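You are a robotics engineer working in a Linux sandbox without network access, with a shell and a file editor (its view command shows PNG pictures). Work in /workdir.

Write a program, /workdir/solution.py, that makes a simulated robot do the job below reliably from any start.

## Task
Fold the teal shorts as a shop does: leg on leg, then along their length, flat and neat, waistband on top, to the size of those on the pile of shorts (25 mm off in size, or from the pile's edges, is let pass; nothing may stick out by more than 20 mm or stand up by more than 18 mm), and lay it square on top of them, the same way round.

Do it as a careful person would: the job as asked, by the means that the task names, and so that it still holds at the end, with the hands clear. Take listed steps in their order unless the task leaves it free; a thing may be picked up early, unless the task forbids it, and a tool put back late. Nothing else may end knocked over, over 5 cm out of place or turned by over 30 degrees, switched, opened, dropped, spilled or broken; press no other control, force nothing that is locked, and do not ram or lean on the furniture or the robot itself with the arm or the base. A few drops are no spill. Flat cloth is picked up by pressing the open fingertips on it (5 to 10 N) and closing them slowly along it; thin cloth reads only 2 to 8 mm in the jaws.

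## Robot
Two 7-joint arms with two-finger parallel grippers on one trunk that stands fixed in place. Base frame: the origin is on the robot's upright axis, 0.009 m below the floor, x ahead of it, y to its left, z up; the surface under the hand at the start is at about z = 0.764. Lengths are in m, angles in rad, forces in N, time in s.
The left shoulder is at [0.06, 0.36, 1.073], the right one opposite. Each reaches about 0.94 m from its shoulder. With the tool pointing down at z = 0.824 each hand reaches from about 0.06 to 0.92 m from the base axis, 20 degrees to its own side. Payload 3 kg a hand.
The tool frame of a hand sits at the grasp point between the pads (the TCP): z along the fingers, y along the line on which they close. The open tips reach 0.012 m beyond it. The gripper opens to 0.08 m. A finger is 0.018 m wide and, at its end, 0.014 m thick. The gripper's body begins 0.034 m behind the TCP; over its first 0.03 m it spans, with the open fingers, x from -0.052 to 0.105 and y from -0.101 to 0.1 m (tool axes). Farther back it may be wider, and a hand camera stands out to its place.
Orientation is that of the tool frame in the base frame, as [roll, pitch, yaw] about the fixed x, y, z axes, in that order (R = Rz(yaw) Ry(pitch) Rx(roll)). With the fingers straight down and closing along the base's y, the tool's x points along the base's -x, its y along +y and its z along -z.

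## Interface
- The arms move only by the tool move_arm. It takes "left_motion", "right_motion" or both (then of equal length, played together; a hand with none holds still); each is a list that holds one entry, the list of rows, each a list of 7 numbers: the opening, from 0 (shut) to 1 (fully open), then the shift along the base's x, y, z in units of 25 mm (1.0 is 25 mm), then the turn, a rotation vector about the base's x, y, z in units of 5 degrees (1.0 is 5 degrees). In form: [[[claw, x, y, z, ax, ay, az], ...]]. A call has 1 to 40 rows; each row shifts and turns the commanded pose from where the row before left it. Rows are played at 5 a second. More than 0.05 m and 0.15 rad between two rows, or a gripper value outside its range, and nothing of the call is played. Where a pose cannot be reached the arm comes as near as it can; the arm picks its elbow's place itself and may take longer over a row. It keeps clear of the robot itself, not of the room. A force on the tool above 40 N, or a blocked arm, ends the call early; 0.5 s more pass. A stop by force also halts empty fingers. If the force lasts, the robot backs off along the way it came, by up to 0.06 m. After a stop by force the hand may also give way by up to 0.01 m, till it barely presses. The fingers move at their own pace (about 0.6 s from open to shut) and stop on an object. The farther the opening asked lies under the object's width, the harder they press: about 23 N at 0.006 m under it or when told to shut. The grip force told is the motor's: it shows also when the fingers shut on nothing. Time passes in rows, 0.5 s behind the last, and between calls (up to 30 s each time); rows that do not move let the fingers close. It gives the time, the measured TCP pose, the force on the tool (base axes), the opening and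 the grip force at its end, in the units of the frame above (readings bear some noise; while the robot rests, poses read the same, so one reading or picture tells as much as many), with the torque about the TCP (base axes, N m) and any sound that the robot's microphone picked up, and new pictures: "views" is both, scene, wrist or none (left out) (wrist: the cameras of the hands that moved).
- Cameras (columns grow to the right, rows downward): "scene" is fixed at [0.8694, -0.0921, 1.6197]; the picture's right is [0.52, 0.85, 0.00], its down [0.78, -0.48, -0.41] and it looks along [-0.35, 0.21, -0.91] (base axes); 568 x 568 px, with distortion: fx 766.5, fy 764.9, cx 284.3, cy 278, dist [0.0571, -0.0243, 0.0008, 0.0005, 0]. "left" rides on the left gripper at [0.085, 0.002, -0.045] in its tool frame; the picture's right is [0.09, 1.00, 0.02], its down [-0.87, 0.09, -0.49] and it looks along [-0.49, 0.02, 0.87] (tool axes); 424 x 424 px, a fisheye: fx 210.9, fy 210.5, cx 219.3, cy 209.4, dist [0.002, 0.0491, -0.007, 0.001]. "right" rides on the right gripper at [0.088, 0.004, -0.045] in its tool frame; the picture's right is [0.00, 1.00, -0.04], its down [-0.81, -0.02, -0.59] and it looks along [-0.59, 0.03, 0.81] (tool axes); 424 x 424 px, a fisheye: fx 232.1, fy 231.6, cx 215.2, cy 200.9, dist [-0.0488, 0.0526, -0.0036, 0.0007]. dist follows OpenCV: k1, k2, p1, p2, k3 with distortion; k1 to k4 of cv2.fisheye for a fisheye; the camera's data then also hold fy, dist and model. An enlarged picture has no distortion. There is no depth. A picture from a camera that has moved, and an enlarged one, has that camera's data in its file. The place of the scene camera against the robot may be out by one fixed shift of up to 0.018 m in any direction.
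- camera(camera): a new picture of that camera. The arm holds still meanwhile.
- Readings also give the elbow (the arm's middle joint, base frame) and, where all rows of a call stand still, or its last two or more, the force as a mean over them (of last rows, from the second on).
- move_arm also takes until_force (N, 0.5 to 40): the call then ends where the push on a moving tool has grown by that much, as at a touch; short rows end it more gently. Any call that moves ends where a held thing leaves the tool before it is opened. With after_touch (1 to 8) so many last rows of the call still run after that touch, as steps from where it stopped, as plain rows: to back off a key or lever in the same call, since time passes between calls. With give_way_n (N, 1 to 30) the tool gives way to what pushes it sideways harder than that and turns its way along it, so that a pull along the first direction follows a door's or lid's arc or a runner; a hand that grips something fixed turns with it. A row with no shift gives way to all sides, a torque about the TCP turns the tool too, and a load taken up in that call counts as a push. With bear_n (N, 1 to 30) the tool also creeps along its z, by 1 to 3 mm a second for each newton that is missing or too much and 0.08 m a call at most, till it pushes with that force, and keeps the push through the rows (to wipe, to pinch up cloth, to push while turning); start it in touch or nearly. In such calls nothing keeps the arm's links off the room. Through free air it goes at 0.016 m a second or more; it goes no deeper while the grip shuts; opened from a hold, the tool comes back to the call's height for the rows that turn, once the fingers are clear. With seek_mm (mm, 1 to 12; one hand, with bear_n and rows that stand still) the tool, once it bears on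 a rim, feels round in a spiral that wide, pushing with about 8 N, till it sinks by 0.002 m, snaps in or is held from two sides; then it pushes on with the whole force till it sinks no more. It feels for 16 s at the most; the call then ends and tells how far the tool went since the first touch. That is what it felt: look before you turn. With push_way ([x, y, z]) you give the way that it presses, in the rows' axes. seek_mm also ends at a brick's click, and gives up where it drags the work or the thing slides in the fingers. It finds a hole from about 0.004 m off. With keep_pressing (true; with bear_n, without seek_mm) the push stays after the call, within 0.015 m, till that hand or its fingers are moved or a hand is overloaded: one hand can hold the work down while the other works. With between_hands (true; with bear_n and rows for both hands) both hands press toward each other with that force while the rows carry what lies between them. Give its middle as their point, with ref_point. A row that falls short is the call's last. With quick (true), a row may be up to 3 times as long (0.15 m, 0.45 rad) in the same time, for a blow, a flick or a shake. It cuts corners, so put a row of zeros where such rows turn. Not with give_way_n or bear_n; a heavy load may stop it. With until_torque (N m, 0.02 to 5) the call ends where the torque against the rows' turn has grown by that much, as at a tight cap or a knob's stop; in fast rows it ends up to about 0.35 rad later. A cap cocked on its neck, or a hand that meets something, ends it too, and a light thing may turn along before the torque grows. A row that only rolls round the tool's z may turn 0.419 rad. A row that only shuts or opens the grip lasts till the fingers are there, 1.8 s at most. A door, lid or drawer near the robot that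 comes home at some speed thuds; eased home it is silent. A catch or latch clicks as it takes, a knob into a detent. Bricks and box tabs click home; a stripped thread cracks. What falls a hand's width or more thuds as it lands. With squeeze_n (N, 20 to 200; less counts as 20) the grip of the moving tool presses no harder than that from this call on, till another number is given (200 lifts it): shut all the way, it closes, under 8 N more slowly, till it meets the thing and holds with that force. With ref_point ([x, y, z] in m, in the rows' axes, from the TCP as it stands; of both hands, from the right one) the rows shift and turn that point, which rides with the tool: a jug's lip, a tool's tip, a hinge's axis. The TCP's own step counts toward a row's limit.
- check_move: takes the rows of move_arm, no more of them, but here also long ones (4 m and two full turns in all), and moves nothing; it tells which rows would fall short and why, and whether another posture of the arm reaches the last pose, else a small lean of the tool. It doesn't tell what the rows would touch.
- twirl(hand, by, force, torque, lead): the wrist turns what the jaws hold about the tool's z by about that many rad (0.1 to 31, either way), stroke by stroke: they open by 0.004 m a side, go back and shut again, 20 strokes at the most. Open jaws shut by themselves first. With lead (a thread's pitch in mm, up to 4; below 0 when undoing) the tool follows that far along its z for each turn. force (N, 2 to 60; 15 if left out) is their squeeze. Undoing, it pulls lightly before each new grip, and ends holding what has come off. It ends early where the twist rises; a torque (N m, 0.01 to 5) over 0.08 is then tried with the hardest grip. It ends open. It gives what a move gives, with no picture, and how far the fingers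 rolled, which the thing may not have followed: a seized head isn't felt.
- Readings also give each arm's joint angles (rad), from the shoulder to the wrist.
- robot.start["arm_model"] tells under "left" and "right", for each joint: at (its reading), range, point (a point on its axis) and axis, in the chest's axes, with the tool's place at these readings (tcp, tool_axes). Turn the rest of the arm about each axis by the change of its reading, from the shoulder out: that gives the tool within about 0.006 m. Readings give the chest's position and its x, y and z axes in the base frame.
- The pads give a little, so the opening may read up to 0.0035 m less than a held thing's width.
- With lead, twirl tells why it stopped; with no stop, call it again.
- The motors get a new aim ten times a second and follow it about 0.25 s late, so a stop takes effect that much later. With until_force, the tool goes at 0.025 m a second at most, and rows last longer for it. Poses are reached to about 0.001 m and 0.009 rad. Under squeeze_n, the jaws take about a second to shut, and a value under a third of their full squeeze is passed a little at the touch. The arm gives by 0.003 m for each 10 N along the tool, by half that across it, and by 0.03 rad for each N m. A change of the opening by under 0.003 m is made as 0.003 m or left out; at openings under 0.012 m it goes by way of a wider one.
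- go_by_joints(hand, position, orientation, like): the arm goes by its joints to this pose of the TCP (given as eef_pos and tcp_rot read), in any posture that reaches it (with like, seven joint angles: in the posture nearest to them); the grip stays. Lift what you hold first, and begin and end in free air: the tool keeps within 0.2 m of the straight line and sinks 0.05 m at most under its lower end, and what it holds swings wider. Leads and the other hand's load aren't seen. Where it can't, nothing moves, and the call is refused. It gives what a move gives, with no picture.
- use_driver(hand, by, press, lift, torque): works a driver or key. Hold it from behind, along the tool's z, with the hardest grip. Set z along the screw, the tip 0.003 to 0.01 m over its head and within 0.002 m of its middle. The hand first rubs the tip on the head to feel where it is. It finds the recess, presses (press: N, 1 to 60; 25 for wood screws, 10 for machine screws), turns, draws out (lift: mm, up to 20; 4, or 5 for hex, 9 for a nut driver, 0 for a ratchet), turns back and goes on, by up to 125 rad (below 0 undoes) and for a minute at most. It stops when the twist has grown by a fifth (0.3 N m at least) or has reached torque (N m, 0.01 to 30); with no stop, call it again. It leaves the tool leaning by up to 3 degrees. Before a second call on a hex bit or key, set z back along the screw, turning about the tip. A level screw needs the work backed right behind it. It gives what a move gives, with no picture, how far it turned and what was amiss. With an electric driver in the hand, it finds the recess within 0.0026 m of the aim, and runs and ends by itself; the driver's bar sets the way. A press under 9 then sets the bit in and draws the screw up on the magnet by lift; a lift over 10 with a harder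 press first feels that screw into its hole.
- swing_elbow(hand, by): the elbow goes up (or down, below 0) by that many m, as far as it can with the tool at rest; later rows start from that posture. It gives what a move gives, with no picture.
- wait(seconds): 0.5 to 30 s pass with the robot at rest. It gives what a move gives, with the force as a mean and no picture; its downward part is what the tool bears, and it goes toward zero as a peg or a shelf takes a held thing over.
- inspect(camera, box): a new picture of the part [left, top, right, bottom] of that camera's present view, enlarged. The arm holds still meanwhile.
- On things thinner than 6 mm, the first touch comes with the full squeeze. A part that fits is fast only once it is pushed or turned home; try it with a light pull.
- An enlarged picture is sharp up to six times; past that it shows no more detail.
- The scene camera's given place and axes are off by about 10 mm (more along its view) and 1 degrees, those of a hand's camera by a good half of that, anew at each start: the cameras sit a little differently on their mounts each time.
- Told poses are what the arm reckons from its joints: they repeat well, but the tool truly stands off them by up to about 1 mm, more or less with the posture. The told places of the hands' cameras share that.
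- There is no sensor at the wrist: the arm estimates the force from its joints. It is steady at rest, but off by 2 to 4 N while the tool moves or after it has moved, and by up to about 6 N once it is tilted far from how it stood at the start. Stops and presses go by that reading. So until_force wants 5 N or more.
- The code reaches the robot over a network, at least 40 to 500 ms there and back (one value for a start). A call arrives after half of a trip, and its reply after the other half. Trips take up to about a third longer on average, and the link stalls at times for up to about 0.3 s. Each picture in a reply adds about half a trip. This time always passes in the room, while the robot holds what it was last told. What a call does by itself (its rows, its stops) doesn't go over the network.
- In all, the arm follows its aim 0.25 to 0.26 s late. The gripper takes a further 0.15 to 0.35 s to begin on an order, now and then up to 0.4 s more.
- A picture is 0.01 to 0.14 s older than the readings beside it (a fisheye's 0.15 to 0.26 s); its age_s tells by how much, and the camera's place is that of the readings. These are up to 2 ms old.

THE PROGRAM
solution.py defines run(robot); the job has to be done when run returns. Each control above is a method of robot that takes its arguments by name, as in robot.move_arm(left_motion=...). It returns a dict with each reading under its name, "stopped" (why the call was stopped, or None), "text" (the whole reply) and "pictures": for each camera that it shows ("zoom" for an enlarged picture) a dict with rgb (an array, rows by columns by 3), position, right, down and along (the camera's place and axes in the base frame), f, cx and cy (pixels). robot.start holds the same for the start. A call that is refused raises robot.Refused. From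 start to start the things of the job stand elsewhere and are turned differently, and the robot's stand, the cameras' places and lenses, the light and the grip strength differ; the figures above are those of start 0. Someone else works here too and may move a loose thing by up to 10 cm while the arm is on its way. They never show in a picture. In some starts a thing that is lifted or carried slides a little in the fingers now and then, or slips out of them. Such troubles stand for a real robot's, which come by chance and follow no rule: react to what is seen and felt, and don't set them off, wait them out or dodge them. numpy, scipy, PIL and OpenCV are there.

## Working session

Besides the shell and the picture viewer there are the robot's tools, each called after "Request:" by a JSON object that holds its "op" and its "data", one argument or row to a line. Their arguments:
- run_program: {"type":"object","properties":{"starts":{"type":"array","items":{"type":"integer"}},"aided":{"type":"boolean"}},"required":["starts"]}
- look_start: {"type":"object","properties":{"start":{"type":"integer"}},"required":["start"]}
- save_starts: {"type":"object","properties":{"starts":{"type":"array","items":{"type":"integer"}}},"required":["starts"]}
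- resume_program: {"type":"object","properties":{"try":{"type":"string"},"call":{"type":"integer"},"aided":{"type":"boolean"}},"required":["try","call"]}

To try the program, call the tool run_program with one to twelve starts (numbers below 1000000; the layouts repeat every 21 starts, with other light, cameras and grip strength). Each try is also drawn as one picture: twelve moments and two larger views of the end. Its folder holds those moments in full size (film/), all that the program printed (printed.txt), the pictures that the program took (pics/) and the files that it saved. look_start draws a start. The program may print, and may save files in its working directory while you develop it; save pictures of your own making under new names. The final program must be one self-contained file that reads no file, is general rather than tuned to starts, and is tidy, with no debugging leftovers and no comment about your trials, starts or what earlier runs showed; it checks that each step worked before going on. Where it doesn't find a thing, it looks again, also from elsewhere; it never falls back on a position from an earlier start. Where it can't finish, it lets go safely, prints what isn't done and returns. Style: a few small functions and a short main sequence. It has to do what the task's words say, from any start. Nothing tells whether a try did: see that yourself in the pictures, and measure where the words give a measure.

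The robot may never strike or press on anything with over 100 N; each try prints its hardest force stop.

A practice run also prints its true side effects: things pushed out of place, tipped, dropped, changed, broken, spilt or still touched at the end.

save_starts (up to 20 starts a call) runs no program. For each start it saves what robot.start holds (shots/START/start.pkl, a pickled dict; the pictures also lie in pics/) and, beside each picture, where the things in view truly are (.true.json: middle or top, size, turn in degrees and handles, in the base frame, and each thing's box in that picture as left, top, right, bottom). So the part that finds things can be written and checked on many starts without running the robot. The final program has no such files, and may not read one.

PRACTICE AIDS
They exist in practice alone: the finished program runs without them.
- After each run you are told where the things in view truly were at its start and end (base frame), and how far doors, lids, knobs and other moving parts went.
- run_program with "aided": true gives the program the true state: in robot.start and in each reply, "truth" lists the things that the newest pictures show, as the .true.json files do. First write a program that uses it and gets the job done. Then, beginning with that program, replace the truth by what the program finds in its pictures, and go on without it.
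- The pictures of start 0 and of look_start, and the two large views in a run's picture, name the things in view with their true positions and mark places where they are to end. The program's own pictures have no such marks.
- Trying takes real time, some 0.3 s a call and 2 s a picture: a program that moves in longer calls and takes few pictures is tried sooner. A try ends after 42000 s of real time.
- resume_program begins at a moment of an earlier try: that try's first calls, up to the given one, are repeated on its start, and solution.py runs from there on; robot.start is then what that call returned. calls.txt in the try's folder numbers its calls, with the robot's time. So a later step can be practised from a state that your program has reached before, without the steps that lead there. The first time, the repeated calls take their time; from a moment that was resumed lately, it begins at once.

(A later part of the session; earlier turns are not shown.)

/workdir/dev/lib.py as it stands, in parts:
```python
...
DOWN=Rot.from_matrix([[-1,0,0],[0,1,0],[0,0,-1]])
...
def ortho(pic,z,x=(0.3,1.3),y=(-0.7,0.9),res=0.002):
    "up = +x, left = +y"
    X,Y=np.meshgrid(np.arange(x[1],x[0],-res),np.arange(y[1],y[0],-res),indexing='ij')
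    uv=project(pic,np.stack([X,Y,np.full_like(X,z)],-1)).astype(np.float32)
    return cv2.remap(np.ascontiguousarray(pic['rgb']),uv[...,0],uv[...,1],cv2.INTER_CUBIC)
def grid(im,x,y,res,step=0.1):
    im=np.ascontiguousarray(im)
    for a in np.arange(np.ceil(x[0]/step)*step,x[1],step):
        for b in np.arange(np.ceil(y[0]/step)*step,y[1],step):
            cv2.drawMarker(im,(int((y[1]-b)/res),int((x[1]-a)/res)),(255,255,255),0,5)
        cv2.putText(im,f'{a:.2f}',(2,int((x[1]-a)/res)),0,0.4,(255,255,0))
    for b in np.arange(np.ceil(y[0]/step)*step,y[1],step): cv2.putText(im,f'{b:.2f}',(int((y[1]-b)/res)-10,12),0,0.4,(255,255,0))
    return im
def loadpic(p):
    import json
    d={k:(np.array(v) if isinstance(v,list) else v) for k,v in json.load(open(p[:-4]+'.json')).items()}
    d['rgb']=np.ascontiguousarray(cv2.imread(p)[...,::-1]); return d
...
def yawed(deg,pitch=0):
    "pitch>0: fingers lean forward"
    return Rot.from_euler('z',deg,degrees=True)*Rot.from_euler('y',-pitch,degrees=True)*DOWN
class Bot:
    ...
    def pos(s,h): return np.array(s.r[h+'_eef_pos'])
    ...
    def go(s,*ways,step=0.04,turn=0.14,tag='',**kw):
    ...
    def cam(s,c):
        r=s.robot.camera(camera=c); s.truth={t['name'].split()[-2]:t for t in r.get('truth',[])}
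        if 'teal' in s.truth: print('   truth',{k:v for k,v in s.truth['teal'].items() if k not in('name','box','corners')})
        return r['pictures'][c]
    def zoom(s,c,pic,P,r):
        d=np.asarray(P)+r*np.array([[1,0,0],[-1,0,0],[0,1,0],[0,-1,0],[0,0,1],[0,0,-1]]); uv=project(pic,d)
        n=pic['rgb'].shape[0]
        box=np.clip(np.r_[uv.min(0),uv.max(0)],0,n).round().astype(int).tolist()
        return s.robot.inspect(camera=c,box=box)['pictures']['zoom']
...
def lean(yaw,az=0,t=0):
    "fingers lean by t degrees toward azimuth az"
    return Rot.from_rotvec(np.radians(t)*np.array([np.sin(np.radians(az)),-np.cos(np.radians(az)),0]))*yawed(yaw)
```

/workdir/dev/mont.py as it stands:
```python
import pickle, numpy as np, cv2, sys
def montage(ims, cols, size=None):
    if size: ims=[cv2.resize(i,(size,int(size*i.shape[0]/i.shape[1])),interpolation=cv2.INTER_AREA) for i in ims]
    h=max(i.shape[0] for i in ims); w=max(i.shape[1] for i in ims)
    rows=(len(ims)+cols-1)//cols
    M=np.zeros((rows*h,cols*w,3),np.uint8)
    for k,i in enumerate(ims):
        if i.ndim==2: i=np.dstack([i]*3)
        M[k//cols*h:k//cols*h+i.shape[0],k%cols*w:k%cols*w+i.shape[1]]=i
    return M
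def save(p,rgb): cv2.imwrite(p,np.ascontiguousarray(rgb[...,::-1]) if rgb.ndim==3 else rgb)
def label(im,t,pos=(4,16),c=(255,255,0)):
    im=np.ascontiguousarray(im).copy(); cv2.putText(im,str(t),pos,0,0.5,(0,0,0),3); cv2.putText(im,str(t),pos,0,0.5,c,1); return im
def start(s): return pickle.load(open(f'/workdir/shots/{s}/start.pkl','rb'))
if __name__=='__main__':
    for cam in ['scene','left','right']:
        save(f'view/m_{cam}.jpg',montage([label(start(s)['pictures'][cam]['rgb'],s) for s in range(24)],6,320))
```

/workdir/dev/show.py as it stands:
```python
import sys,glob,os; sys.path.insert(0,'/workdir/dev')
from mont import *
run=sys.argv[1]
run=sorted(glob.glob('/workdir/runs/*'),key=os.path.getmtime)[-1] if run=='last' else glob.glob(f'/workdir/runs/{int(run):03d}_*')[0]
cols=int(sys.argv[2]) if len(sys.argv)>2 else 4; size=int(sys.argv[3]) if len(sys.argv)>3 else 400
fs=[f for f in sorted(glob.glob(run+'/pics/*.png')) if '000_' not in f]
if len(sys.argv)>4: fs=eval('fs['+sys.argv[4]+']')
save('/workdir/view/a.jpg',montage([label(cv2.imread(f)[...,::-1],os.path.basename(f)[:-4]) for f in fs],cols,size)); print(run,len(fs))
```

View /workdir/view/a.jpg

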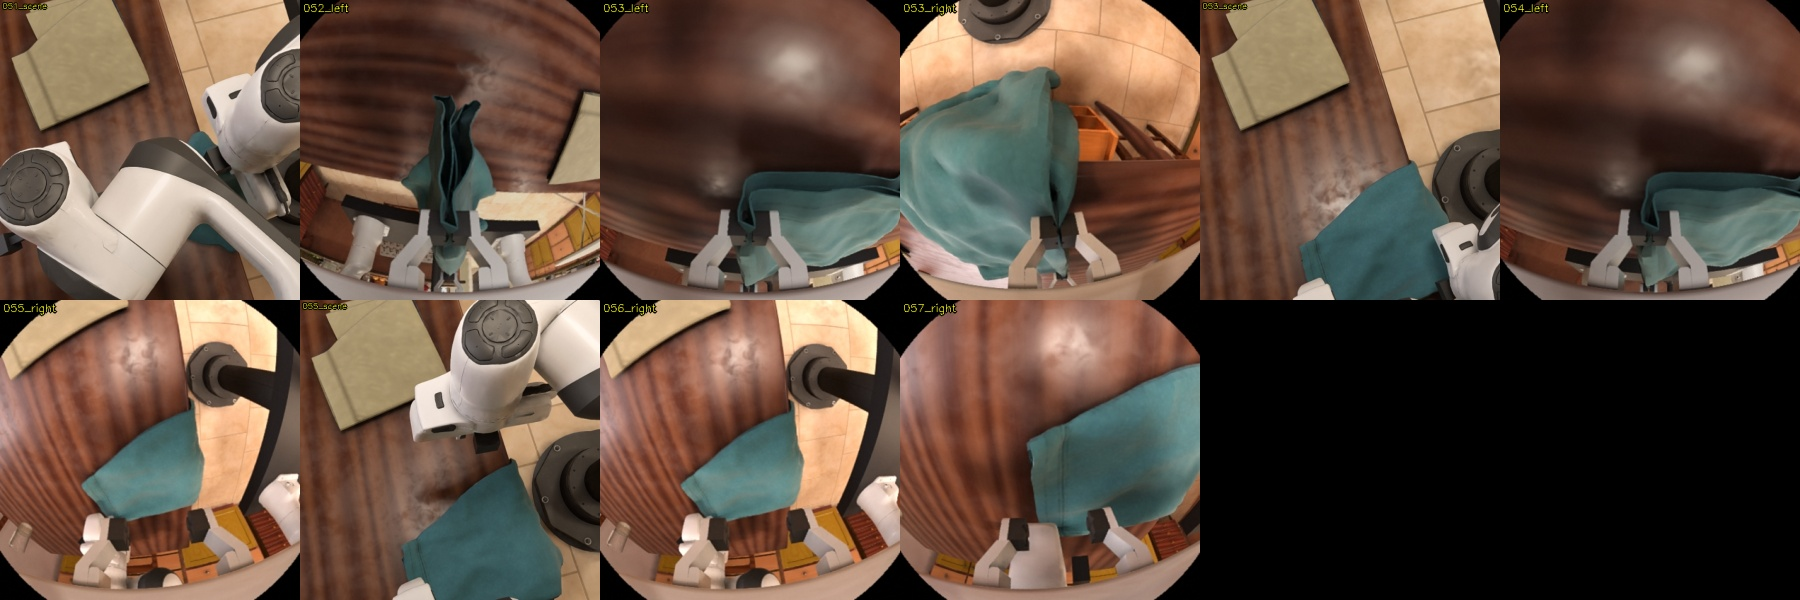

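```bash
cd /workdir && tail -4 runs/020_start1/calls.txt; cat > solution.py <<'E'
import sys; sys.path.insert(0,'/workdir/dev')
from lib import *
def run(robot):
    b=Bot(robot); b.claw={'left':0,'right':0.5}; zt=0.746
    c=np.array([0.693,0.178,zt]); R=lean(75,75,16)
    b.go({'right':(c+[-0.01,-0.02,.06],R,0.5)},{'right':(c+[0,0,.04],)},{'right':(c+[0,0,.017],),'n':3},views='wrist')
    b.go({'right':(None,None,0),'n':2},views='wrist')
    d=np.linalg.norm((c-b.pos('left'))[:2])+0.01
    def both(x,y,z,t,**k): return {'left':([x,y,z],lean(-170,0,t)),'right':([x,y-d,z],lean(65,40,t+6)),**k}
    b.go(both(0.66,0.3,0.85,5),both(0.56,0.17,0.95,0),both(0.56,0.17,0.80,0),both(0.83,0.17,zt+0.035,22),views='both')
    b.go({'left':(None,None,0.4),'right':(None,None,0.4),'n':1},both(0.82,0.17,zt+0.12,25))
    b.go({'left':([0.6,0.2,1.1],yawed(-90,0)),'right':([0.6,-0.1,1.1],yawed(90,0))},views='both')
    b.cam('left')
E
```

```text
38 72.2 s camera
39 75.9 s move_arm
40 76.2 s camera
41 78.8 s move_arm
```

Request:
{"op": "resume_program", "data": {
  "try": "020_start1",
  "call": 39,
  "aided": true
}}

```text
start 1: the program ran to its end; ended at 97 s after 6 calls; force stops 0; side effects: none; picture: runs/021_start1/film.png
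truly, at the start (base frame, m): teal shorts middle [0.695, 0.125, 0.778], its own corners (two of the hem, then the upper outer ends) [[0.644, 0.16, 0.747], [0.673, 0.052, 0.747], [0.651, 0.033, 0.772], [0.601, 0.159, 0.751]], the middle of its top edge [0.694, 0.039, 0.791], 19% lying open; folded beige shorts middle [0.712, -0.297, 0.769]; folded blue shorts middle [0.708, -0.304, 0.754]
truly, at the end (base frame, m): teal shorts middle [0.604, 0.094, 0.747], its own corners (two of the hem, then the upper outer ends) [[0.438, -0.068, 0.694], [0.439, 0.122, 0.644], [0.773, 0.035, 0.753], [0.845, 0.008, 0.75]], the middle of its top edge [0.853, 0.18, 0.771], 49% lying open; folded beige shorts middle [0.712, -0.297, 0.769]; folded blue shorts middle [0.708, -0.304, 0.754]
[24|79.1]  l:[0.68, 0.315, 0.778] Fz-4.6 E[0.31, 0.54, 1.17] w0.0036 r:[0.698, 0.175, 0.767] Fz8.4 E[0.3, -0.14, 1.07] w0.0396  
[61|85.7]  l:[0.68, 0.315, 0.778] Fz-4.9 E[0.31, 0.54, 1.17] w0.0036 r:[0.698, 0.175, 0.767] Fz9.3 E[0.3, -0.14, 1.07] w0.0034  
[93|90.4]  l:[0.83, 0.165, 0.784] Fz-0.2 E[0.38, 0.4, 1.11] w0.0031 r:[0.826, 0.023, 0.776] Fz0.9 E[0.34, -0.19, 1.08] w0.0031  
[107|93.2]  l:[0.82, 0.17, 0.865] Fz0.8 E[0.37, 0.43, 1.16] w0.0322 r:[0.82, 0.021, 0.867] Fz1.5 E[0.32, -0.19, 1.16] w0.0322  
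[110|96.3]  l:[0.6, 0.201, 1.1] Fz0.5 E[0.2, 0.46, 1.35] w0.0322 r:[0.6, -0.099, 1.1] Fz1.0 E[0.16, -0.29, 1.37] w0.0322  
   truth {'centre': [0.604, 0.094, 0.747], 'top_z': 0.778, 'own_corners': [[0.438, -0.068, 0.694], [0.439, 0.122, 0.644], [0.773, 0.035, 0.753], [0.845, 0.008, 0.75]], 'lies_open': 0.49, 'neck': [0.853, 0.18, 0.771]}
```

```bash
cd /workdir && python dev/show.py last 6 300 3:
```

```text
/workdir/runs/021_start1 8
```

View /workdir/view/a.jpg

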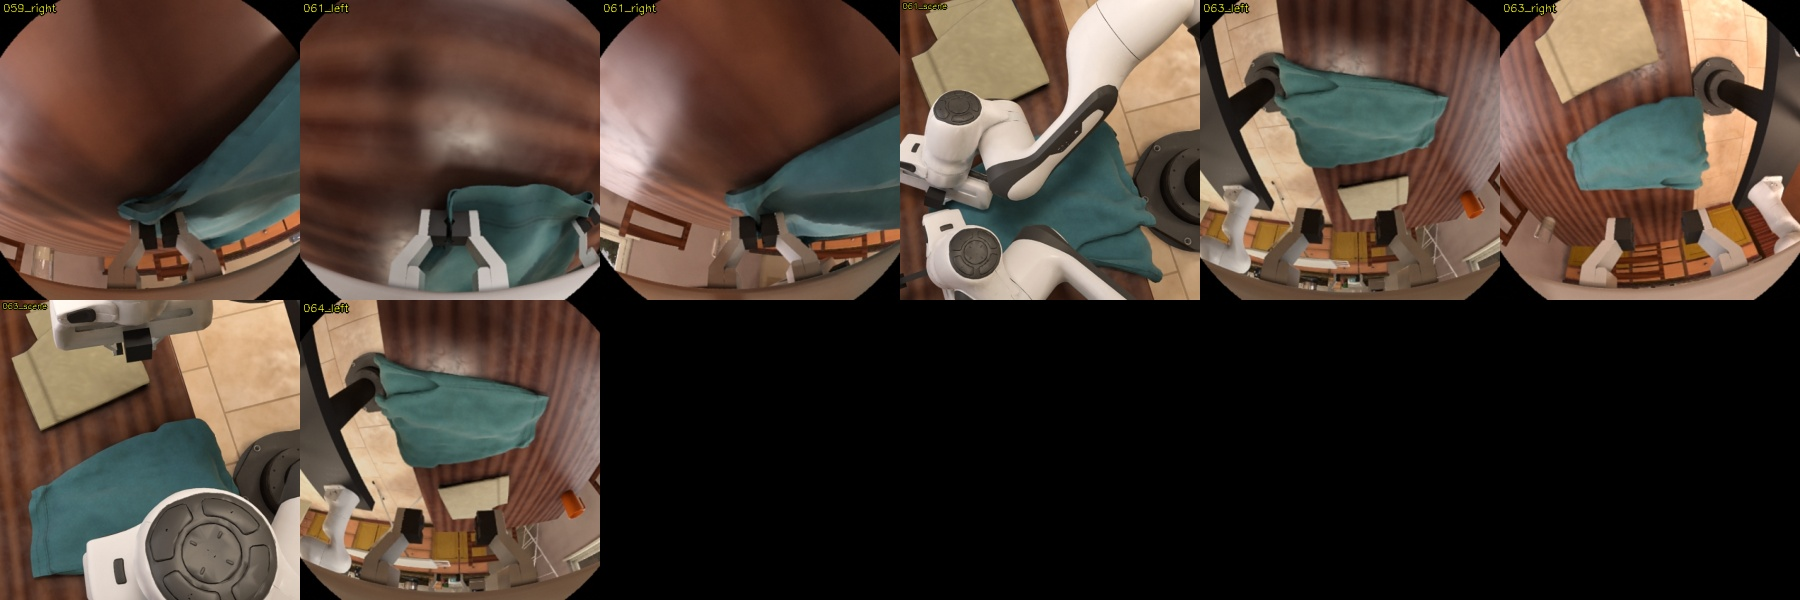

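```bash
cd /workdir && cat > solution.py <<'E'
import sys; sys.path.insert(0,'/workdir/dev')
from lib import *
def run(robot):
    b=Bot(robot); b.claw={'left':0,'right':0.5}; zt=0.746
    b.go({'left':(None,None,0.4),'n':1},{'left':([0.68,0.31,zt+0.12],),'right':([0.62,-0.22,zt+0.17],yawed(90,50))})
    for (x,y),yaw,op,F in [((0.53,0.105),-60,0.6,8),((0.64,0.135),-150,0.9,8),((0.6,0.24),-90,1.0,15)]:
        c=np.array([x,y,zt])
        b.go({'left':(c+[0,0,.08],yawed(yaw),op)},{'left':(c+[0,0,.03],)},{'left':(c+[0,0,.018],),'n':2})
        b.go({'left':(),'n':3},bear_n=F,views='wrist')
        b.go({'left':(None,None,0),'n':1},bear_n=F,views='wrist')
        b.go({'left':(c+[0,0,.09],)},views='wrist')
        p=b.cam('right'); b.zoom('right',p,c+[0,0,0.04],0.1)
        b.go({'left':(c+[0,-0.01,.03],)},{'left':(None,None,0.5),'n':1},{'left':(c+[0,0,.1],)})
E
```

```text
(no output)
```

Request:
{"op": "resume_program", "data": {
  "try": "020_start1",
  "call": 39,
  "aided": true
}}

```text
start 1: the program ran to its end; ended at 119 s after 22 calls; force stops 1, the hardest at 55 N; side effects: teal shorts on the floor; picture: runs/022_start1/film.png
truly, at the start (base frame, m): teal shorts middle [0.695, 0.125, 0.778], its own corners (two of the hem, then the upper outer ends) [[0.644, 0.16, 0.747], [0.673, 0.052, 0.747], [0.651, 0.033, 0.772], [0.601, 0.159, 0.751]], the middle of its top edge [0.694, 0.039, 0.791], 19% lying open; folded beige shorts middle [0.712, -0.297, 0.769]; folded blue shorts middle [0.708, -0.304, 0.754]
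truly, at the end (base frame, m): teal shorts middle [0.396, 0.15, 0.015], its own corners (two of the hem, then the upper outer ends) [[0.449, 0.097, -0.008], [0.515, 0.126, -0.008], [0.3, 0.038, 0.009], [0.31, 0.025, 0.003]], the middle of its top edge [0.218, 0.17, -0.007], 24% lying open; folded beige shorts middle [0.712, -0.297, 0.769]; folded blue shorts middle [0.708, -0.304, 0.754]
:[0.62, -0.221, 0.916] Fz0.9 E[0.25, -0.31, 1.34] w0.0396  
[84|91.4]  l:[0.53, 0.106, 0.832] Fz-1.3 E[0.3, 0.42, 1.29] w0.0024 r:[0.621, -0.221, 0.916] Fz1.3 E[0.25, -0.31, 1.34] w0.0396  
   truth {'centre': [0.508, 0.175, 0.72], 'top_z': 0.826, 'own_corners': [[0.433, 0.015, 0.608], [0.462, 0.216, 0.592], [0.7, 0.152, 0.759], [0.688, 0.118, 0.78]], 'lies_open': 0.29, 'neck': [0.687, 0.288, 0.783]}
[99|94.0]  l:[0.53, 0.105, 0.846] Fz0.0 E[0.29, 0.42, 1.3] w0.0403 r:[0.621, -0.221, 0.916] Fz0.8 E[0.25, -0.31, 1.34] w0.0396  
[109|97.9]  l:[0.64, 0.135, 0.765] Fz0.7 E[0.36, 0.45, 1.17] w0.0722 r:[0.62, -0.221, 0.916] Fz0.4 E[0.25, -0.31, 1.34] w0.0396  
[119|99.1]  l:[0.64, 0.135, 0.762] Fz6.9 E[0.36, 0.45, 1.17] w0.0725 r:[0.62, -0.221, 0.916] Fz0.4 E[0.25, -0.31, 1.34] w0.0396  
[155|104.9]  l:[0.64, 0.134, 0.762] Fz7.7 E[0.36, 0.45, 1.17] w0.0084 r:[0.62, -0.221, 0.916] Fz0.3 E[0.25, -0.31, 1.34] w0.0396  
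[164|106.2]  l:[0.639, 0.136, 0.831] Fz-1.3 E[0.34, 0.46, 1.21] w0.0077 r:[0.62, -0.221, 0.916] Fz1.2 E[0.25, -0.31, 1.34] w0.0396  
   truth {'centre': [0.514, 0.164, 0.727], 'top_z': 0.858, 'own_corners': [[0.458, 0.029, 0.573], [0.46, 0.212, 0.594], [0.689, 0.152, 0.845], [0.674, 0.14, 0.834]], 'lies_open': 0.27, 'neck': [0.711, 0.255, 0.781]}
[181|109.1]  l:[0.641, 0.134, 0.847] Fz0.3 E[0.34, 0.46, 1.22] w0.0396 r:[0.62, -0.221, 0.916] Fz1.2 E[0.25, -0.31, 1.34] w0.0396  
[192|112.2]  l:[0.6, 0.24, 0.764] Fz0.9 E[0.31, 0.49, 1.23] w0.0797 r:[0.621, -0.221, 0.916] Fz0.7 E[0.25, -0.31, 1.34] w0.0396  
[194|113.5]  l:[0.6, 0.241, 0.758] Fz15.2 E[0.32, 0.49, 1.23] w0.0799 r:[0.62, -0.221, 0.916] Fz0.9 E[0.25, -0.31, 1.34] w0.0396  
[195|114.7]  l:[0.601, 0.24, 0.76] Fz0.8 E[0.32, 0.49, 1.23] w0.0526 r:[0.62, -0.221, 0.916] Fz1.0 E[0.25, -0.31, 1.34] w0.0396 stopped in row 1 (left hand): the force on the tool passed its limit at 55 N (the readings are from after the  ['stops so far: 1, the hardest at 55 N']
[196|116.4]  l:[0.6, 0.24, 0.834] Fz-0.2 E[0.28, 0.49, 1.27] w0.0 r:[0.62, -0.221, 0.916] Fz0.2 E[0.25, -0.31, 1.34] w0.0396  ['stops so far: 1, the hardest at 55 N']
   truth {'centre': [0.396, 0.15, 0.015], 'top_z': 0.063, 'own_corners': [[0.449, 0.097, -0.008], [0.515, 0.126, -0.008], [0.3, 0.038, 0.009], [0.31, 0.025, 0.003]], 'lies_open': 0.24, 'neck': [0.218, 0.17, -0.007]}
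[199|119.2]  l:[0.6, 0.241, 0.846] Fz0.1 E[0.28, 0.49, 1.28] w0.0401 r:[0.621, -0.221, 0.916] Fz0.5 E[0.25, -0.31, 1.34] w0.0396  ['stops so far: 1, the hardest at 55 N']
```

```bash
cd /workdir && python dev/show.py last 5 330 -15:; cut -c1-100 runs/022*/printed.txt
```

```text
/workdir/runs/022_start1 15
[17|79.0]  l:[0.68, 0.31, 0.866] Fz0.6 E[0.29, 0.54, 1.22] w0.0317 r:[0.621, -0.221, 0.916] Fz0.8 E[
[24|83.2]  l:[0.531, 0.106, 0.765] Fz6.1 E[0.33, 0.41, 1.25] w0.0475 r:[0.62, -0.221, 0.916] Fz0.3 E
[34|84.5]  l:[0.531, 0.106, 0.764] Fz7.7 E[0.33, 0.41, 1.25] w0.0475 r:[0.62, -0.221, 0.916] Fz0.1 E
[76|90.2]  l:[0.531, 0.105, 0.764] Fz7.4 E[0.33, 0.41, 1.25] w0.0029 r:[0.62, -0.221, 0.916] Fz0.9 E
[84|91.4]  l:[0.53, 0.106, 0.832] Fz-1.3 E[0.3, 0.42, 1.29] w0.0024 r:[0.621, -0.221, 0.916] Fz1.3 E
   truth {'centre': [0.508, 0.175, 0.72], 'top_z': 0.826, 'own_corners': [[0.433, 0.015, 0.608], [0.
[99|94.0]  l:[0.53, 0.105, 0.846] Fz0.0 E[0.29, 0.42, 1.3] w0.0403 r:[0.621, -0.221, 0.916] Fz0.8 E[
[109|97.9]  l:[0.64, 0.135, 0.765] Fz0.7 E[0.36, 0.45, 1.17] w0.0722 r:[0.62, -0.221, 0.916] Fz0.4 E
[119|99.1]  l:[0.64, 0.135, 0.762] Fz6.9 E[0.36, 0.45, 1.17] w0.0725 r:[0.62, -0.221, 0.916] Fz0.4 E
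[155|104.9]  l:[0.64, 0.134, 0.762] Fz7.7 E[0.36, 0.45, 1.17] w0.0084 r:[0.62, -0.221, 0.916] Fz0.3 
[164|106.2]  l:[0.639, 0.136, 0.831] Fz-1.3 E[0.34, 0.46, 1.21] w0.0077 r:[0.62, -0.221, 0.916] Fz1.
   truth {'centre': [0.514, 0.164, 0.727], 'top_z': 0.858, 'own_corners': [[0.458, 0.029, 0.573], [0
[181|109.1]  l:[0.641, 0.134, 0.847] Fz0.3 E[0.34, 0.46, 1.22] w0.0396 r:[0.62, -0.221, 0.916] Fz1.2
[192|112.2]  l:[0.6, 0.24, 0.764] Fz0.9 E[0.31, 0.49, 1.23] w0.0797 r:[0.621, -0.221, 0.916] Fz0.7 E
[194|113.5]  l:[0.6, 0.241, 0.758] Fz15.2 E[0.32, 0.49, 1.23] w0.0799 r:[0.62, -0.221, 0.916] Fz0.9 
[195|114.7]  l:[0.601, 0.24, 0.76] Fz0.8 E[0.32, 0.49, 1.23] w0.0526 r:[0.62, -0.221, 0.916] Fz1.0 E
[196|116.4]  l:[0.6, 0.24, 0.834] Fz-0.2 E[0.28, 0.49, 1.27] w0.0 r:[0.62, -0.221, 0.916] Fz0.2 E[0.
   truth {'centre': [0.396, 0.15, 0.015], 'top_z': 0.063, 'own_corners': [[0.449, 0.097, -0.008], [0
[199|119.2]  l:[0.6, 0.241, 0.846] Fz0.1 E[0.28, 0.49, 1.28] w0.0401 r:[0.621, -0.221, 0.916] Fz0.5 
```

View /workdir/view/a.jpg

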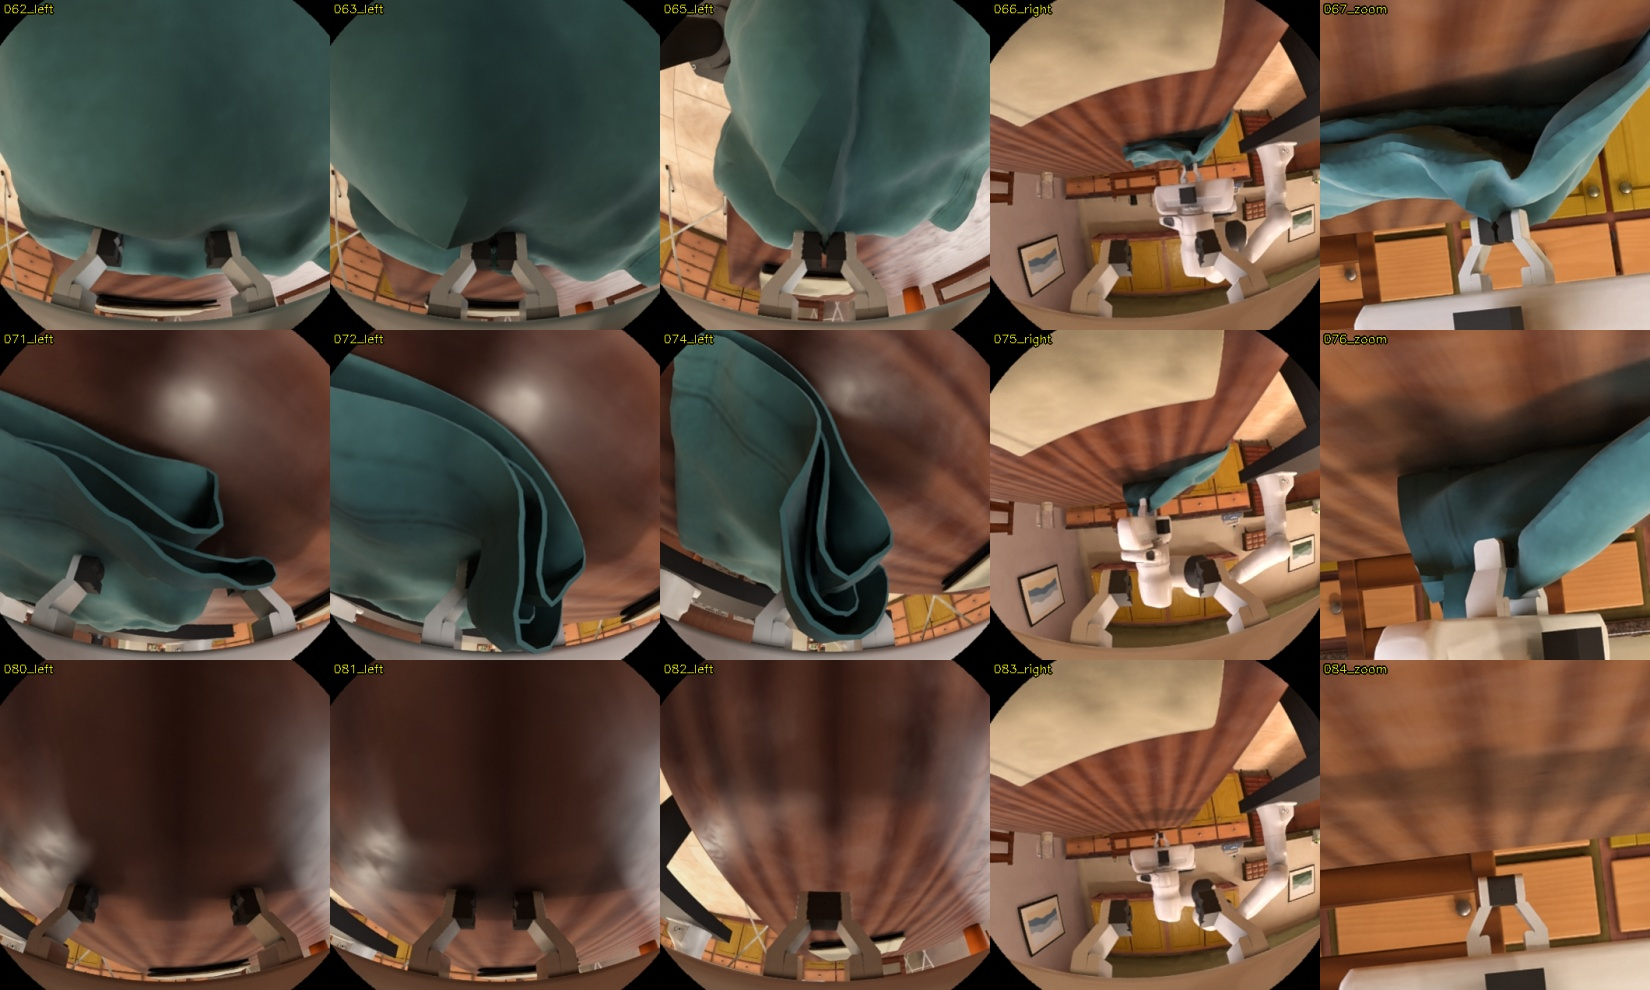

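```bash
cd /workdir && python - <<'E'
import json,glob,numpy as np
for s in range(21):
    T={}
    for f in glob.glob(f'shots/{s}/pics/*.true.json'):
        for t in json.load(open(f))['things']: T[t['name']]=t
    c=np.array(T['folded beige shorts']['corners'])[:,:2]; m=c.mean(0)
    nl=c[np.argmax(-c[:,0]+c[:,1])]; fl=c[np.argmax(c[:,0]+c[:,1])]; nr=c[np.argmax(-c[:,0]-c[:,1])]
    u=(fl-nl)/np.linalg.norm(fl-nl); sh=np.array([.06,.36])
    print(s,nl,'yaw %.0f'%np.degrees(np.arctan2(u[1],u[0])),'L %.3f W %.3f'%(np.linalg.norm(fl-nl),np.linalg.norm(nr-nl)),'reach',[round(float(np.linalg.norm(nl+u*k-sh)),2) for k in (0,.2,.265)],'heap',T['teal shorts']['centre'], T['folded beige shorts']['top_z'])
E
cat > solution.py <<'E'
import sys; sys.path.insert(0,'/workdir/dev')
from lib import *
def run(robot):
    b=Bot(robot); b.claw={'left':0,'right':0}; zt=0.746
    w=b.pos('left'); c=b.pos('right'); d=np.linalg.norm(w-c)
    def pair(x,y,az,hc,hw,t=0):
        u=np.array([np.cos(np.radians(az)),np.sin(np.radians(az)),0])*np.sqrt(d*d-(hc-hw)**2)
        return {'left':(np.array([x,y,zt+hw])+u,yawed(-180+az)),'right':([x,y,zt+hc],lean(az,az,t))}
    b.go(pair(0.51,0.15,5,.13,.13),pair(0.49,0.03,25,0.29,0.21),views='both')
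    b.cam('left')
    b.go(pair(0.49,0.05,24,0.25,0.17),pair(0.52,0.29,8,0.04,0.035,5),views='both')
    b.cam('left')
    b.go({'left':(None,None,0.5),'right':(None,None,0.5),'n':1},pair(0.52,0.29,8,0.12,0.12,10))
    b.go({'right':([0.55,-0.1,zt+0.3],yawed(0)),'left':([0.7,0.35,zt+0.2],yawed(-90))},{'left':([0.62,0.2,zt+0.35],yawed(0,-20))},views='both')
    b.cam('left')
E
```

```text
0 [ 0.602 -0.114] yaw 5 L 0.266 W 0.272 reach [0.72, 0.87, 0.92] heap [0.714, 0.171, 0.796] 0.795
1 [ 0.554 -0.192] yaw 14 L 0.265 W 0.271 reach [0.74, 0.85, 0.9] heap [0.695, 0.125, 0.778] 0.778
2 [ 0.575 -0.089] yaw 7 L 0.265 W 0.272 reach [0.68, 0.83, 0.88] heap [0.72, 0.203, 0.794] 0.794
3 [ 0.53  -0.102] yaw 6 L 0.266 W 0.272 reach [0.66, 0.8, 0.85] heap [0.692, 0.186, 0.792] 0.791
4 [ 0.581 -0.009] yaw 7 L 0.265 W 0.272 reach [0.64, 0.8, 0.85] heap [0.704, 0.277, 0.777] 0.777
5 [ 0.541 -0.085] yaw -3 L 0.265 W 0.271 reach [0.66, 0.82, 0.87] heap [0.698, 0.176, 0.777] 0.777
6 [ 0.551 -0.133] yaw 8 L 0.264 W 0.272 reach [0.7, 0.83, 0.88] heap [0.708, 0.166, 0.785] 0.784
7 [ 0.597 -0.072] yaw 1 L 0.265 W 0.272 reach [0.69, 0.85, 0.91] heap [0.697, 0.209, 0.785] 0.784
8 [ 0.549 -0.041] yaw -8 L 0.265 W 0.272 reach [0.63, 0.81, 0.87] heap [0.713, 0.218, 0.792] 0.791
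9 [ 0.587 -0.111] yaw 5 L 0.265 W 0.272 reach [0.71, 0.86, 0.91] heap [0.71, 0.169, 0.793] 0.792
10 [ 0.59  -0.049] yaw 10 L 0.265 W 0.271 reach [0.67, 0.82, 0.87] heap [0.73, 0.245, 0.782] 0.782
11 [ 0.569 -0.057] yaw 9 L 0.265 W 0.272 reach [0.66, 0.81, 0.86] heap [0.717, 0.238, 0.796] 0.796
12 [ 0.5   -0.012] yaw 8 L 0.265 W 0.271 reach [0.58, 0.72, 0.78] heap [0.661, 0.285, 0.785] 0.784
13 [ 0.549 -0.099] yaw 0 L 0.266 W 0.272 reach [0.67, 0.83, 0.88] heap [0.708, 0.164, 0.794] 0.793
14 [0.573 0.01 ] yaw 3 L 0.265 W 0.272 reach [0.62, 0.79, 0.85] heap [0.682, 0.3, 0.784] 0.784
15 [ 0.615 -0.109] yaw 9 L 0.265 W 0.273 reach [0.73, 0.87, 0.92] heap [0.735, 0.173, 0.785] 0.785
16 [ 0.577 -0.144] yaw 10 L 0.266 W 0.272 reach [0.72, 0.86, 0.9] heap [0.738, 0.159, 0.779] 0.779
17 [ 0.597 -0.008] yaw 6 L 0.264 W 0.271 reach [0.65, 0.81, 0.87] heap [0.727, 0.288, 0.784] 0.784
18 [ 0.566 -0.082] yaw -4 L 0.265 W 0.272 reach [0.67, 0.84, 0.9] heap [0.738, 0.183, 0.781] 0.78
19 [ 0.589 -0.118] yaw 10 L 0.265 W 0.272 reach [0.71, 0.85, 0.9] heap [0.719, 0.178, 0.777] 0.777
20 [ 0.601 -0.072] yaw 8 L 0.266 W 0.272 reach [0.69, 0.84, 0.9] heap [0.733, 0.234, 0.788] 0.787
```

Request:
{"op": "resume_program", "data": {
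  "try": "018_start1",
  "call": 34,
  "aided": true
}}

```text
start 1: the program ran to its end; ended at 80 s after 7 calls; force stops 0; side effects: none; picture: runs/023_start1/film.png
truly, at the start (base frame, m): teal shorts middle [0.695, 0.125, 0.778], its own corners (two of the hem, then the upper outer ends) [[0.644, 0.16, 0.747], [0.673, 0.052, 0.747], [0.651, 0.033, 0.772], [0.601, 0.159, 0.751]], the middle of its top edge [0.694, 0.039, 0.791], 19% lying open; folded beige shorts middle [0.712, -0.297, 0.769]; folded blue shorts middle [0.708, -0.304, 0.754]
truly, at the end (base frame, m): teal shorts middle [0.559, 0.199, 0.746], its own corners (two of the hem, then the upper outer ends) [[0.426, 0.048, 0.66], [0.458, 0.079, 0.645], [0.736, 0.17, 0.752], [0.786, 0.16, 0.747]], the middle of its top edge [0.781, 0.337, 0.773], 40% lying open; folded beige shorts middle [0.712, -0.297, 0.769]; folded blue shorts middle [0.708, -0.304, 0.754]
[15|68.1]  l:[0.708, 0.133, 0.954] Fz0.2 E[0.34, 0.43, 1.23] w0.0036 r:[0.49, 0.031, 1.035] Fz-3.1 E[0.13, -0.25, 1.37] w0.0026  
   truth {'centre': [0.524, 0.052, 0.867], 'top_z': 1.035, 'own_corners': [[0.405, -0.042, 0.729], [0.43, -0.032, 0.719], [0.675, 0.139, 0.789], [0.684, 0.086, 0.781]], 'lies_open': 0.17, 'neck': [0.722, 0.138, 0.956]}
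[36|71.7]  l:[0.771, 0.324, 0.781] Fz0.5 E[0.35, 0.5, 1.13] w0.0036 r:[0.52, 0.29, 0.787] Fz0.5 E[0.21, -0.07, 1.1] w0.0026  
   truth {'centre': [0.561, 0.198, 0.748], 'top_z': 0.788, 'own_corners': [[0.423, 0.046, 0.666], [0.454, 0.076, 0.647], [0.737, 0.17, 0.751], [0.788, 0.163, 0.747]], 'lies_open': 0.4, 'neck': [0.786, 0.326, 0.783]}
[52|74.5]  l:[0.772, 0.325, 0.866] Fz1.5 E[0.34, 0.5, 1.17] w0.0396 r:[0.52, 0.29, 0.867] Fz0.7 E[0.18, -0.07, 1.16] w0.0396  
[58|79.7]  l:[0.62, 0.2, 1.095] Fz-1.7 E[0.26, 0.4, 1.33] w0.0396 r:[0.549, -0.1, 1.045] Fz1.1 E[0.14, -0.3, 1.38] w0.0396  
   truth {'centre': [0.559, 0.199, 0.746], 'top_z': 0.782, 'own_corners': [[0.426, 0.048, 0.66], [0.458, 0.079, 0.645], [0.736, 0.17, 0.752], [0.786, 0.16, 0.747]], 'lies_open': 0.4, 'neck': [0.781, 0.337, 0.773]}
```

```bash
cd /workdir && python dev/show.py last 6 300 -12:; cat > dev/top.py <<'E'
import sys,glob,os; sys.path.insert(0,'/workdir/dev')
from mont import *; from lib import *
run=sys.argv[1]
run=sorted(glob.glob('/workdir/runs/*'),key=os.path.getmtime)[-1] if run=='last' else glob.glob(f'/workdir/runs/{int(run):03d}_*')[0]
z=float(sys.argv[2]); x=eval(sys.argv[3]); y=eval(sys.argv[4]); res=float(sys.argv[5])
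ims=[]
for c in sys.argv[6:]:
    f=sorted(glob.glob(run+f'/pics/*{c}.png'))[-1]
    ims.append(grid(ortho(loadpic(f),z,x,y,res),x,y,res,0.05))
save('/workdir/view/b.jpg',montage(ims,len(ims)))
E
python dev/top.py last 0.76 0.35,0.9 -0.1,0.45 0.001 left right
```

```text
/workdir/runs/023_start1 12
```

View /workdir/view/a.jpg

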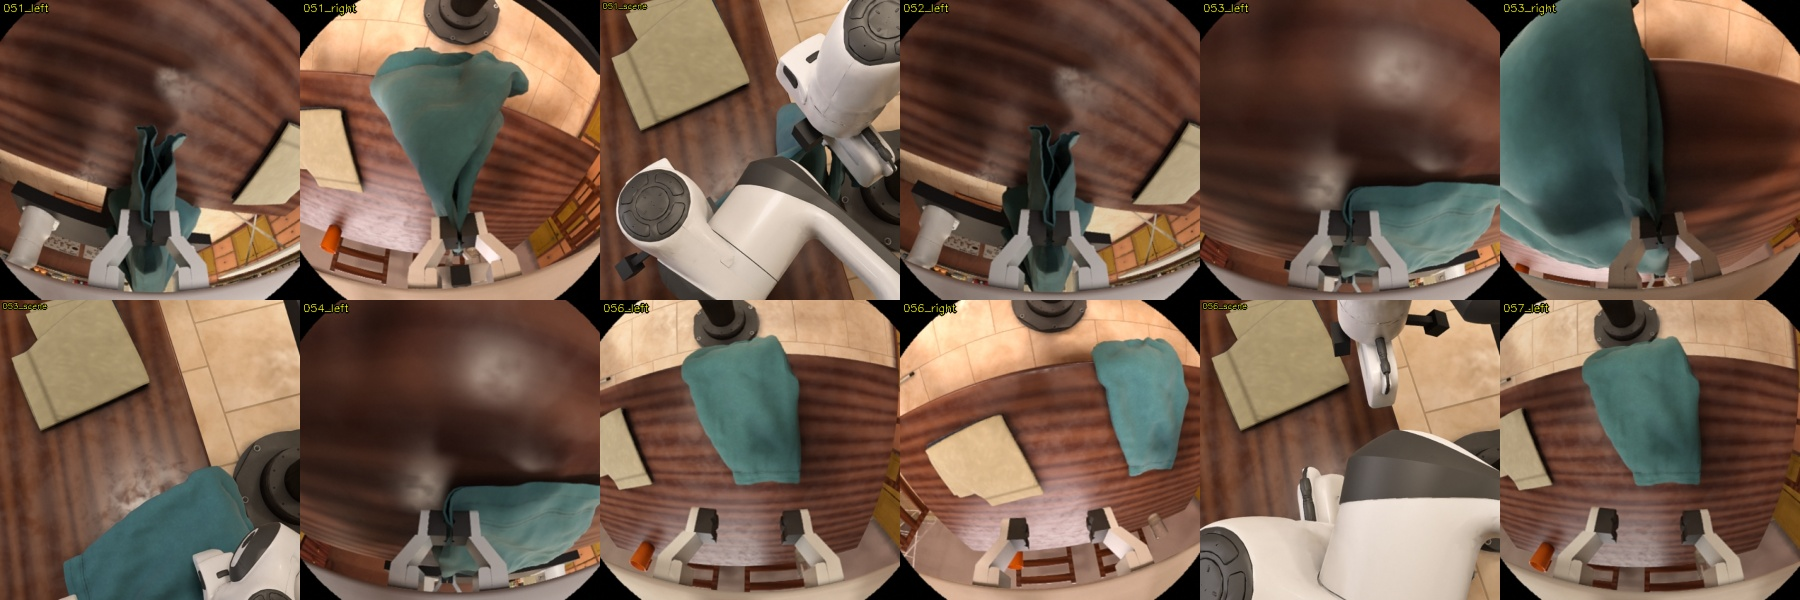

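View /workdir/view/b.jpg

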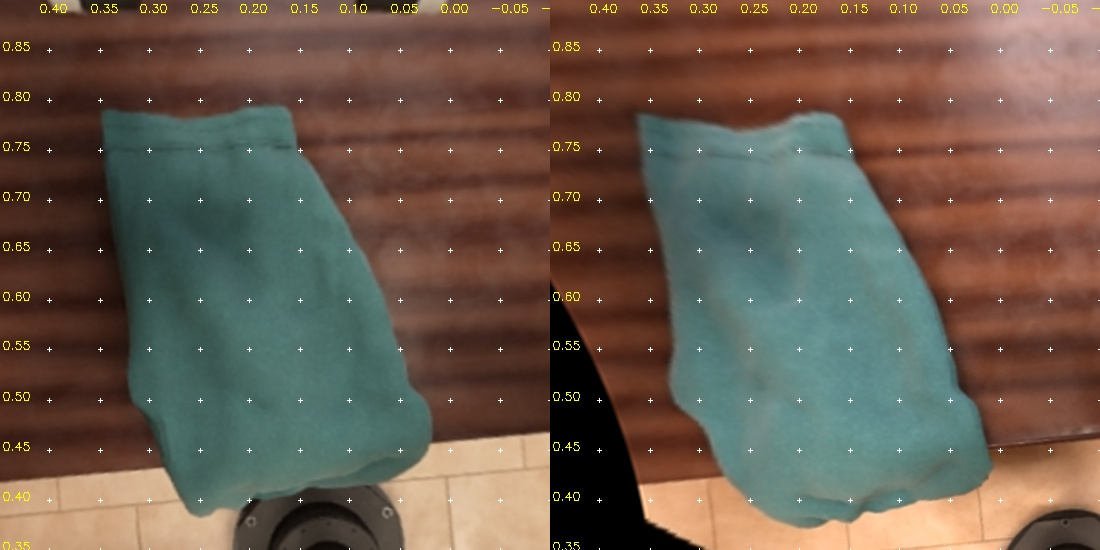

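```bash
cd /workdir && tail -1 runs/023_start1/calls.txt; cat >> dev/lib.py <<'E'
def ypr(yaw,pitch=0,roll=0):
    "roll>0: fingers lean to the left"
    return Rot.from_euler('ZYX',[yaw,-pitch,roll],degrees=True)*DOWN
def az(a): return np.array([np.cos(np.radians(a)),np.sin(np.radians(a)),0])
Z=np.array([0,0,1.])
E
cat > solution.py <<'E'
import sys; sys.path.insert(0,'/workdir/dev')
from lib import *
def run(robot):
    b=Bot(robot); zt=0.746
    K=np.array([0.522,0.308,zt]); S=np.array([0.544,0.066,zt])
    b.go({'left':(K+.1*Z,ypr(5),0.65),'right':(S+.1*Z,ypr(5),0.65)},{'left':(K+.04*Z,),'right':(S+.04*Z,)},{'left':(K+.0155*Z,),'right':(S+.0155*Z,),'n':3},views='wrist')
    b.go({'left':(None,None,0),'right':(None,None,0),'n':1},views='wrist')
    N=np.array([0.554,-0.192,0.777]); u=az(14); v=az(-76)
    def pair(s,h,pitch,roll,w=0.25,N=N): return {'left':(N+s*u+h*Z+v*(0.136-w/2),ypr(14,pitch,-roll)),'right':(N+s*u+h*Z+v*(0.136+w/2),ypr(14,pitch,roll))}
    b.go({'left':(K+.12*Z,ypr(5,0,-10)),'right':(S+.12*Z,ypr(5,0,10))},{'left':(K+.34*Z,ypr(5,0,-30)),'right':(S+.34*Z,ypr(5,0,30))},views='both')
    b.cam('left')
    b.go(pair(0.265,0.3,45,30),views='both')
    b.cam('left')
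    b.go(pair(0.265,0.25,45,30),pair(0.2,0.17,30,30),pair(0.1,0.09,15,25),pair(0.005,0.03,0,20),step=0.03,views='both')
    b.cam('left')
    b.go({'left':(None,None,0.4),'right':(None,None,0.4),'n':1},pair(0.005,0.1,0,20,0.31))
    b.go({'left':([0.6,0.1,zt+0.3],ypr(0)),'right':([0.72,-0.3,zt+0.3],ypr(0,-25))},views='both')
    b.cam('right')
E
```

```text
41 80.2 s camera
```

Request:
{"op": "resume_program", "data": {
  "try": "023_start1",
  "call": 41,
  "aided": true
}}

```text
start 1: the program ran to its end; ended at 107 s after 11 calls; force stops 0; side effects: none; picture: runs/024_start1/film.png
truly, at the start (base frame, m): teal shorts middle [0.695, 0.125, 0.778], its own corners (two of the hem, then the upper outer ends) [[0.644, 0.16, 0.747], [0.673, 0.052, 0.747], [0.651, 0.033, 0.772], [0.601, 0.159, 0.751]], the middle of its top edge [0.694, 0.039, 0.791], 19% lying open; folded beige shorts middle [0.712, -0.297, 0.769]; folded blue shorts middle [0.708, -0.304, 0.754]
truly, at the end (base frame, m): teal shorts middle [0.693, -0.217, 0.789], its own corners (two of the hem, then the upper outer ends) [[0.768, -0.395, 0.8], [0.753, -0.124, 0.747], [0.817, -0.175, 0.782], [0.842, -0.29, 0.793]], the middle of its top edge [0.794, -0.121, 0.813], 34% lying open; folded beige shorts middle [0.71, -0.296, 0.768]; folded blue shorts middle [0.707, -0.304, 0.753]
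[8|83.5]  l:[0.522, 0.308, 0.762] Fz4.9 E[0.27, 0.44, 1.31] w0.0504 r:[0.545, 0.066, 0.762] Fz1.5 E[0.2, -0.1, 1.22] w0.0506  
[23|85.7]  l:[0.522, 0.306, 0.764] Fz9.2 E[0.27, 0.44, 1.31] w0.0036 r:[0.544, 0.066, 0.763] Fz1.8 E[0.2, -0.1, 1.22] w0.0019  
[41|88.4]  l:[0.522, 0.31, 1.083] Fz-1.2 E[0.06, 0.55, 1.34] w0.0036 r:[0.544, 0.066, 1.085] Fz-0.4 E[0.15, -0.26, 1.37] w0.0022  
   truth {'centre': [0.522, 0.251, 0.938], 'top_z': 1.089, 'own_corners': [[0.517, 0.066, 0.899], [0.432, 0.264, 0.762], [0.522, 0.265, 0.789], [0.588, 0.154, 0.849]], 'lies_open': 0.18, 'neck': [0.605, 0.327, 0.853]}
[65|92.4]  l:[0.813, -0.138, 1.079] Fz0.2 E[0.32, 0.22, 1.2] w0.0036 r:[0.874, -0.38, 1.08] Fz1.8 E[0.33, -0.35, 1.25] w0.0022  
   truth {'centre': [0.845, -0.189, 0.941], 'top_z': 1.09, 'own_corners': [[0.863, -0.382, 0.878], [0.78, -0.112, 0.756], [0.847, -0.17, 0.802], [0.909, -0.277, 0.863]], 'lies_open': 0.16, 'neck': [0.926, -0.112, 0.877]}
[102|96.7]  l:[0.562, -0.2, 0.807] Fz1.5 E[0.33, 0.21, 1.19] w0.0036 r:[0.623, -0.444, 0.806] Fz0.3 E[0.32, -0.28, 1.26] w0.0022  
   truth {'centre': [0.691, -0.219, 0.789], 'top_z': 0.833, 'own_corners': [[0.767, -0.396, 0.801], [0.753, -0.124, 0.747], [0.814, -0.176, 0.784], [0.841, -0.29, 0.796]], 'lies_open': 0.34, 'neck': [0.789, -0.122, 0.817]}
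[156|103.2]  l:[0.554, -0.173, 0.876] Fz0.8 E[0.31, 0.24, 1.25] w0.0324 r:[0.629, -0.473, 0.876] Fz0.0 E[0.3, -0.3, 1.29] w0.0322  
[160|106.5]  l:[0.6, 0.099, 1.047] Fz1.4 E[0.2, 0.34, 1.37] w0.0324 r:[0.72, -0.301, 1.046] Fz0.0 E[0.34, -0.28, 1.22] w0.0322  
   truth {'centre': [0.693, -0.217, 0.789], 'top_z': 0.835, 'own_corners': [[0.768, -0.395, 0.8], [0.753, -0.124, 0.747], [0.817, -0.175, 0.782], [0.842, -0.29, 0.793]], 'lies_open': 0.34, 'neck': [0.794, -0.121, 0.813]}
```

```bash
cd /workdir && python dev/show.py last 7 270 -21:
```

```text
/workdir/runs/024_start1 21
```

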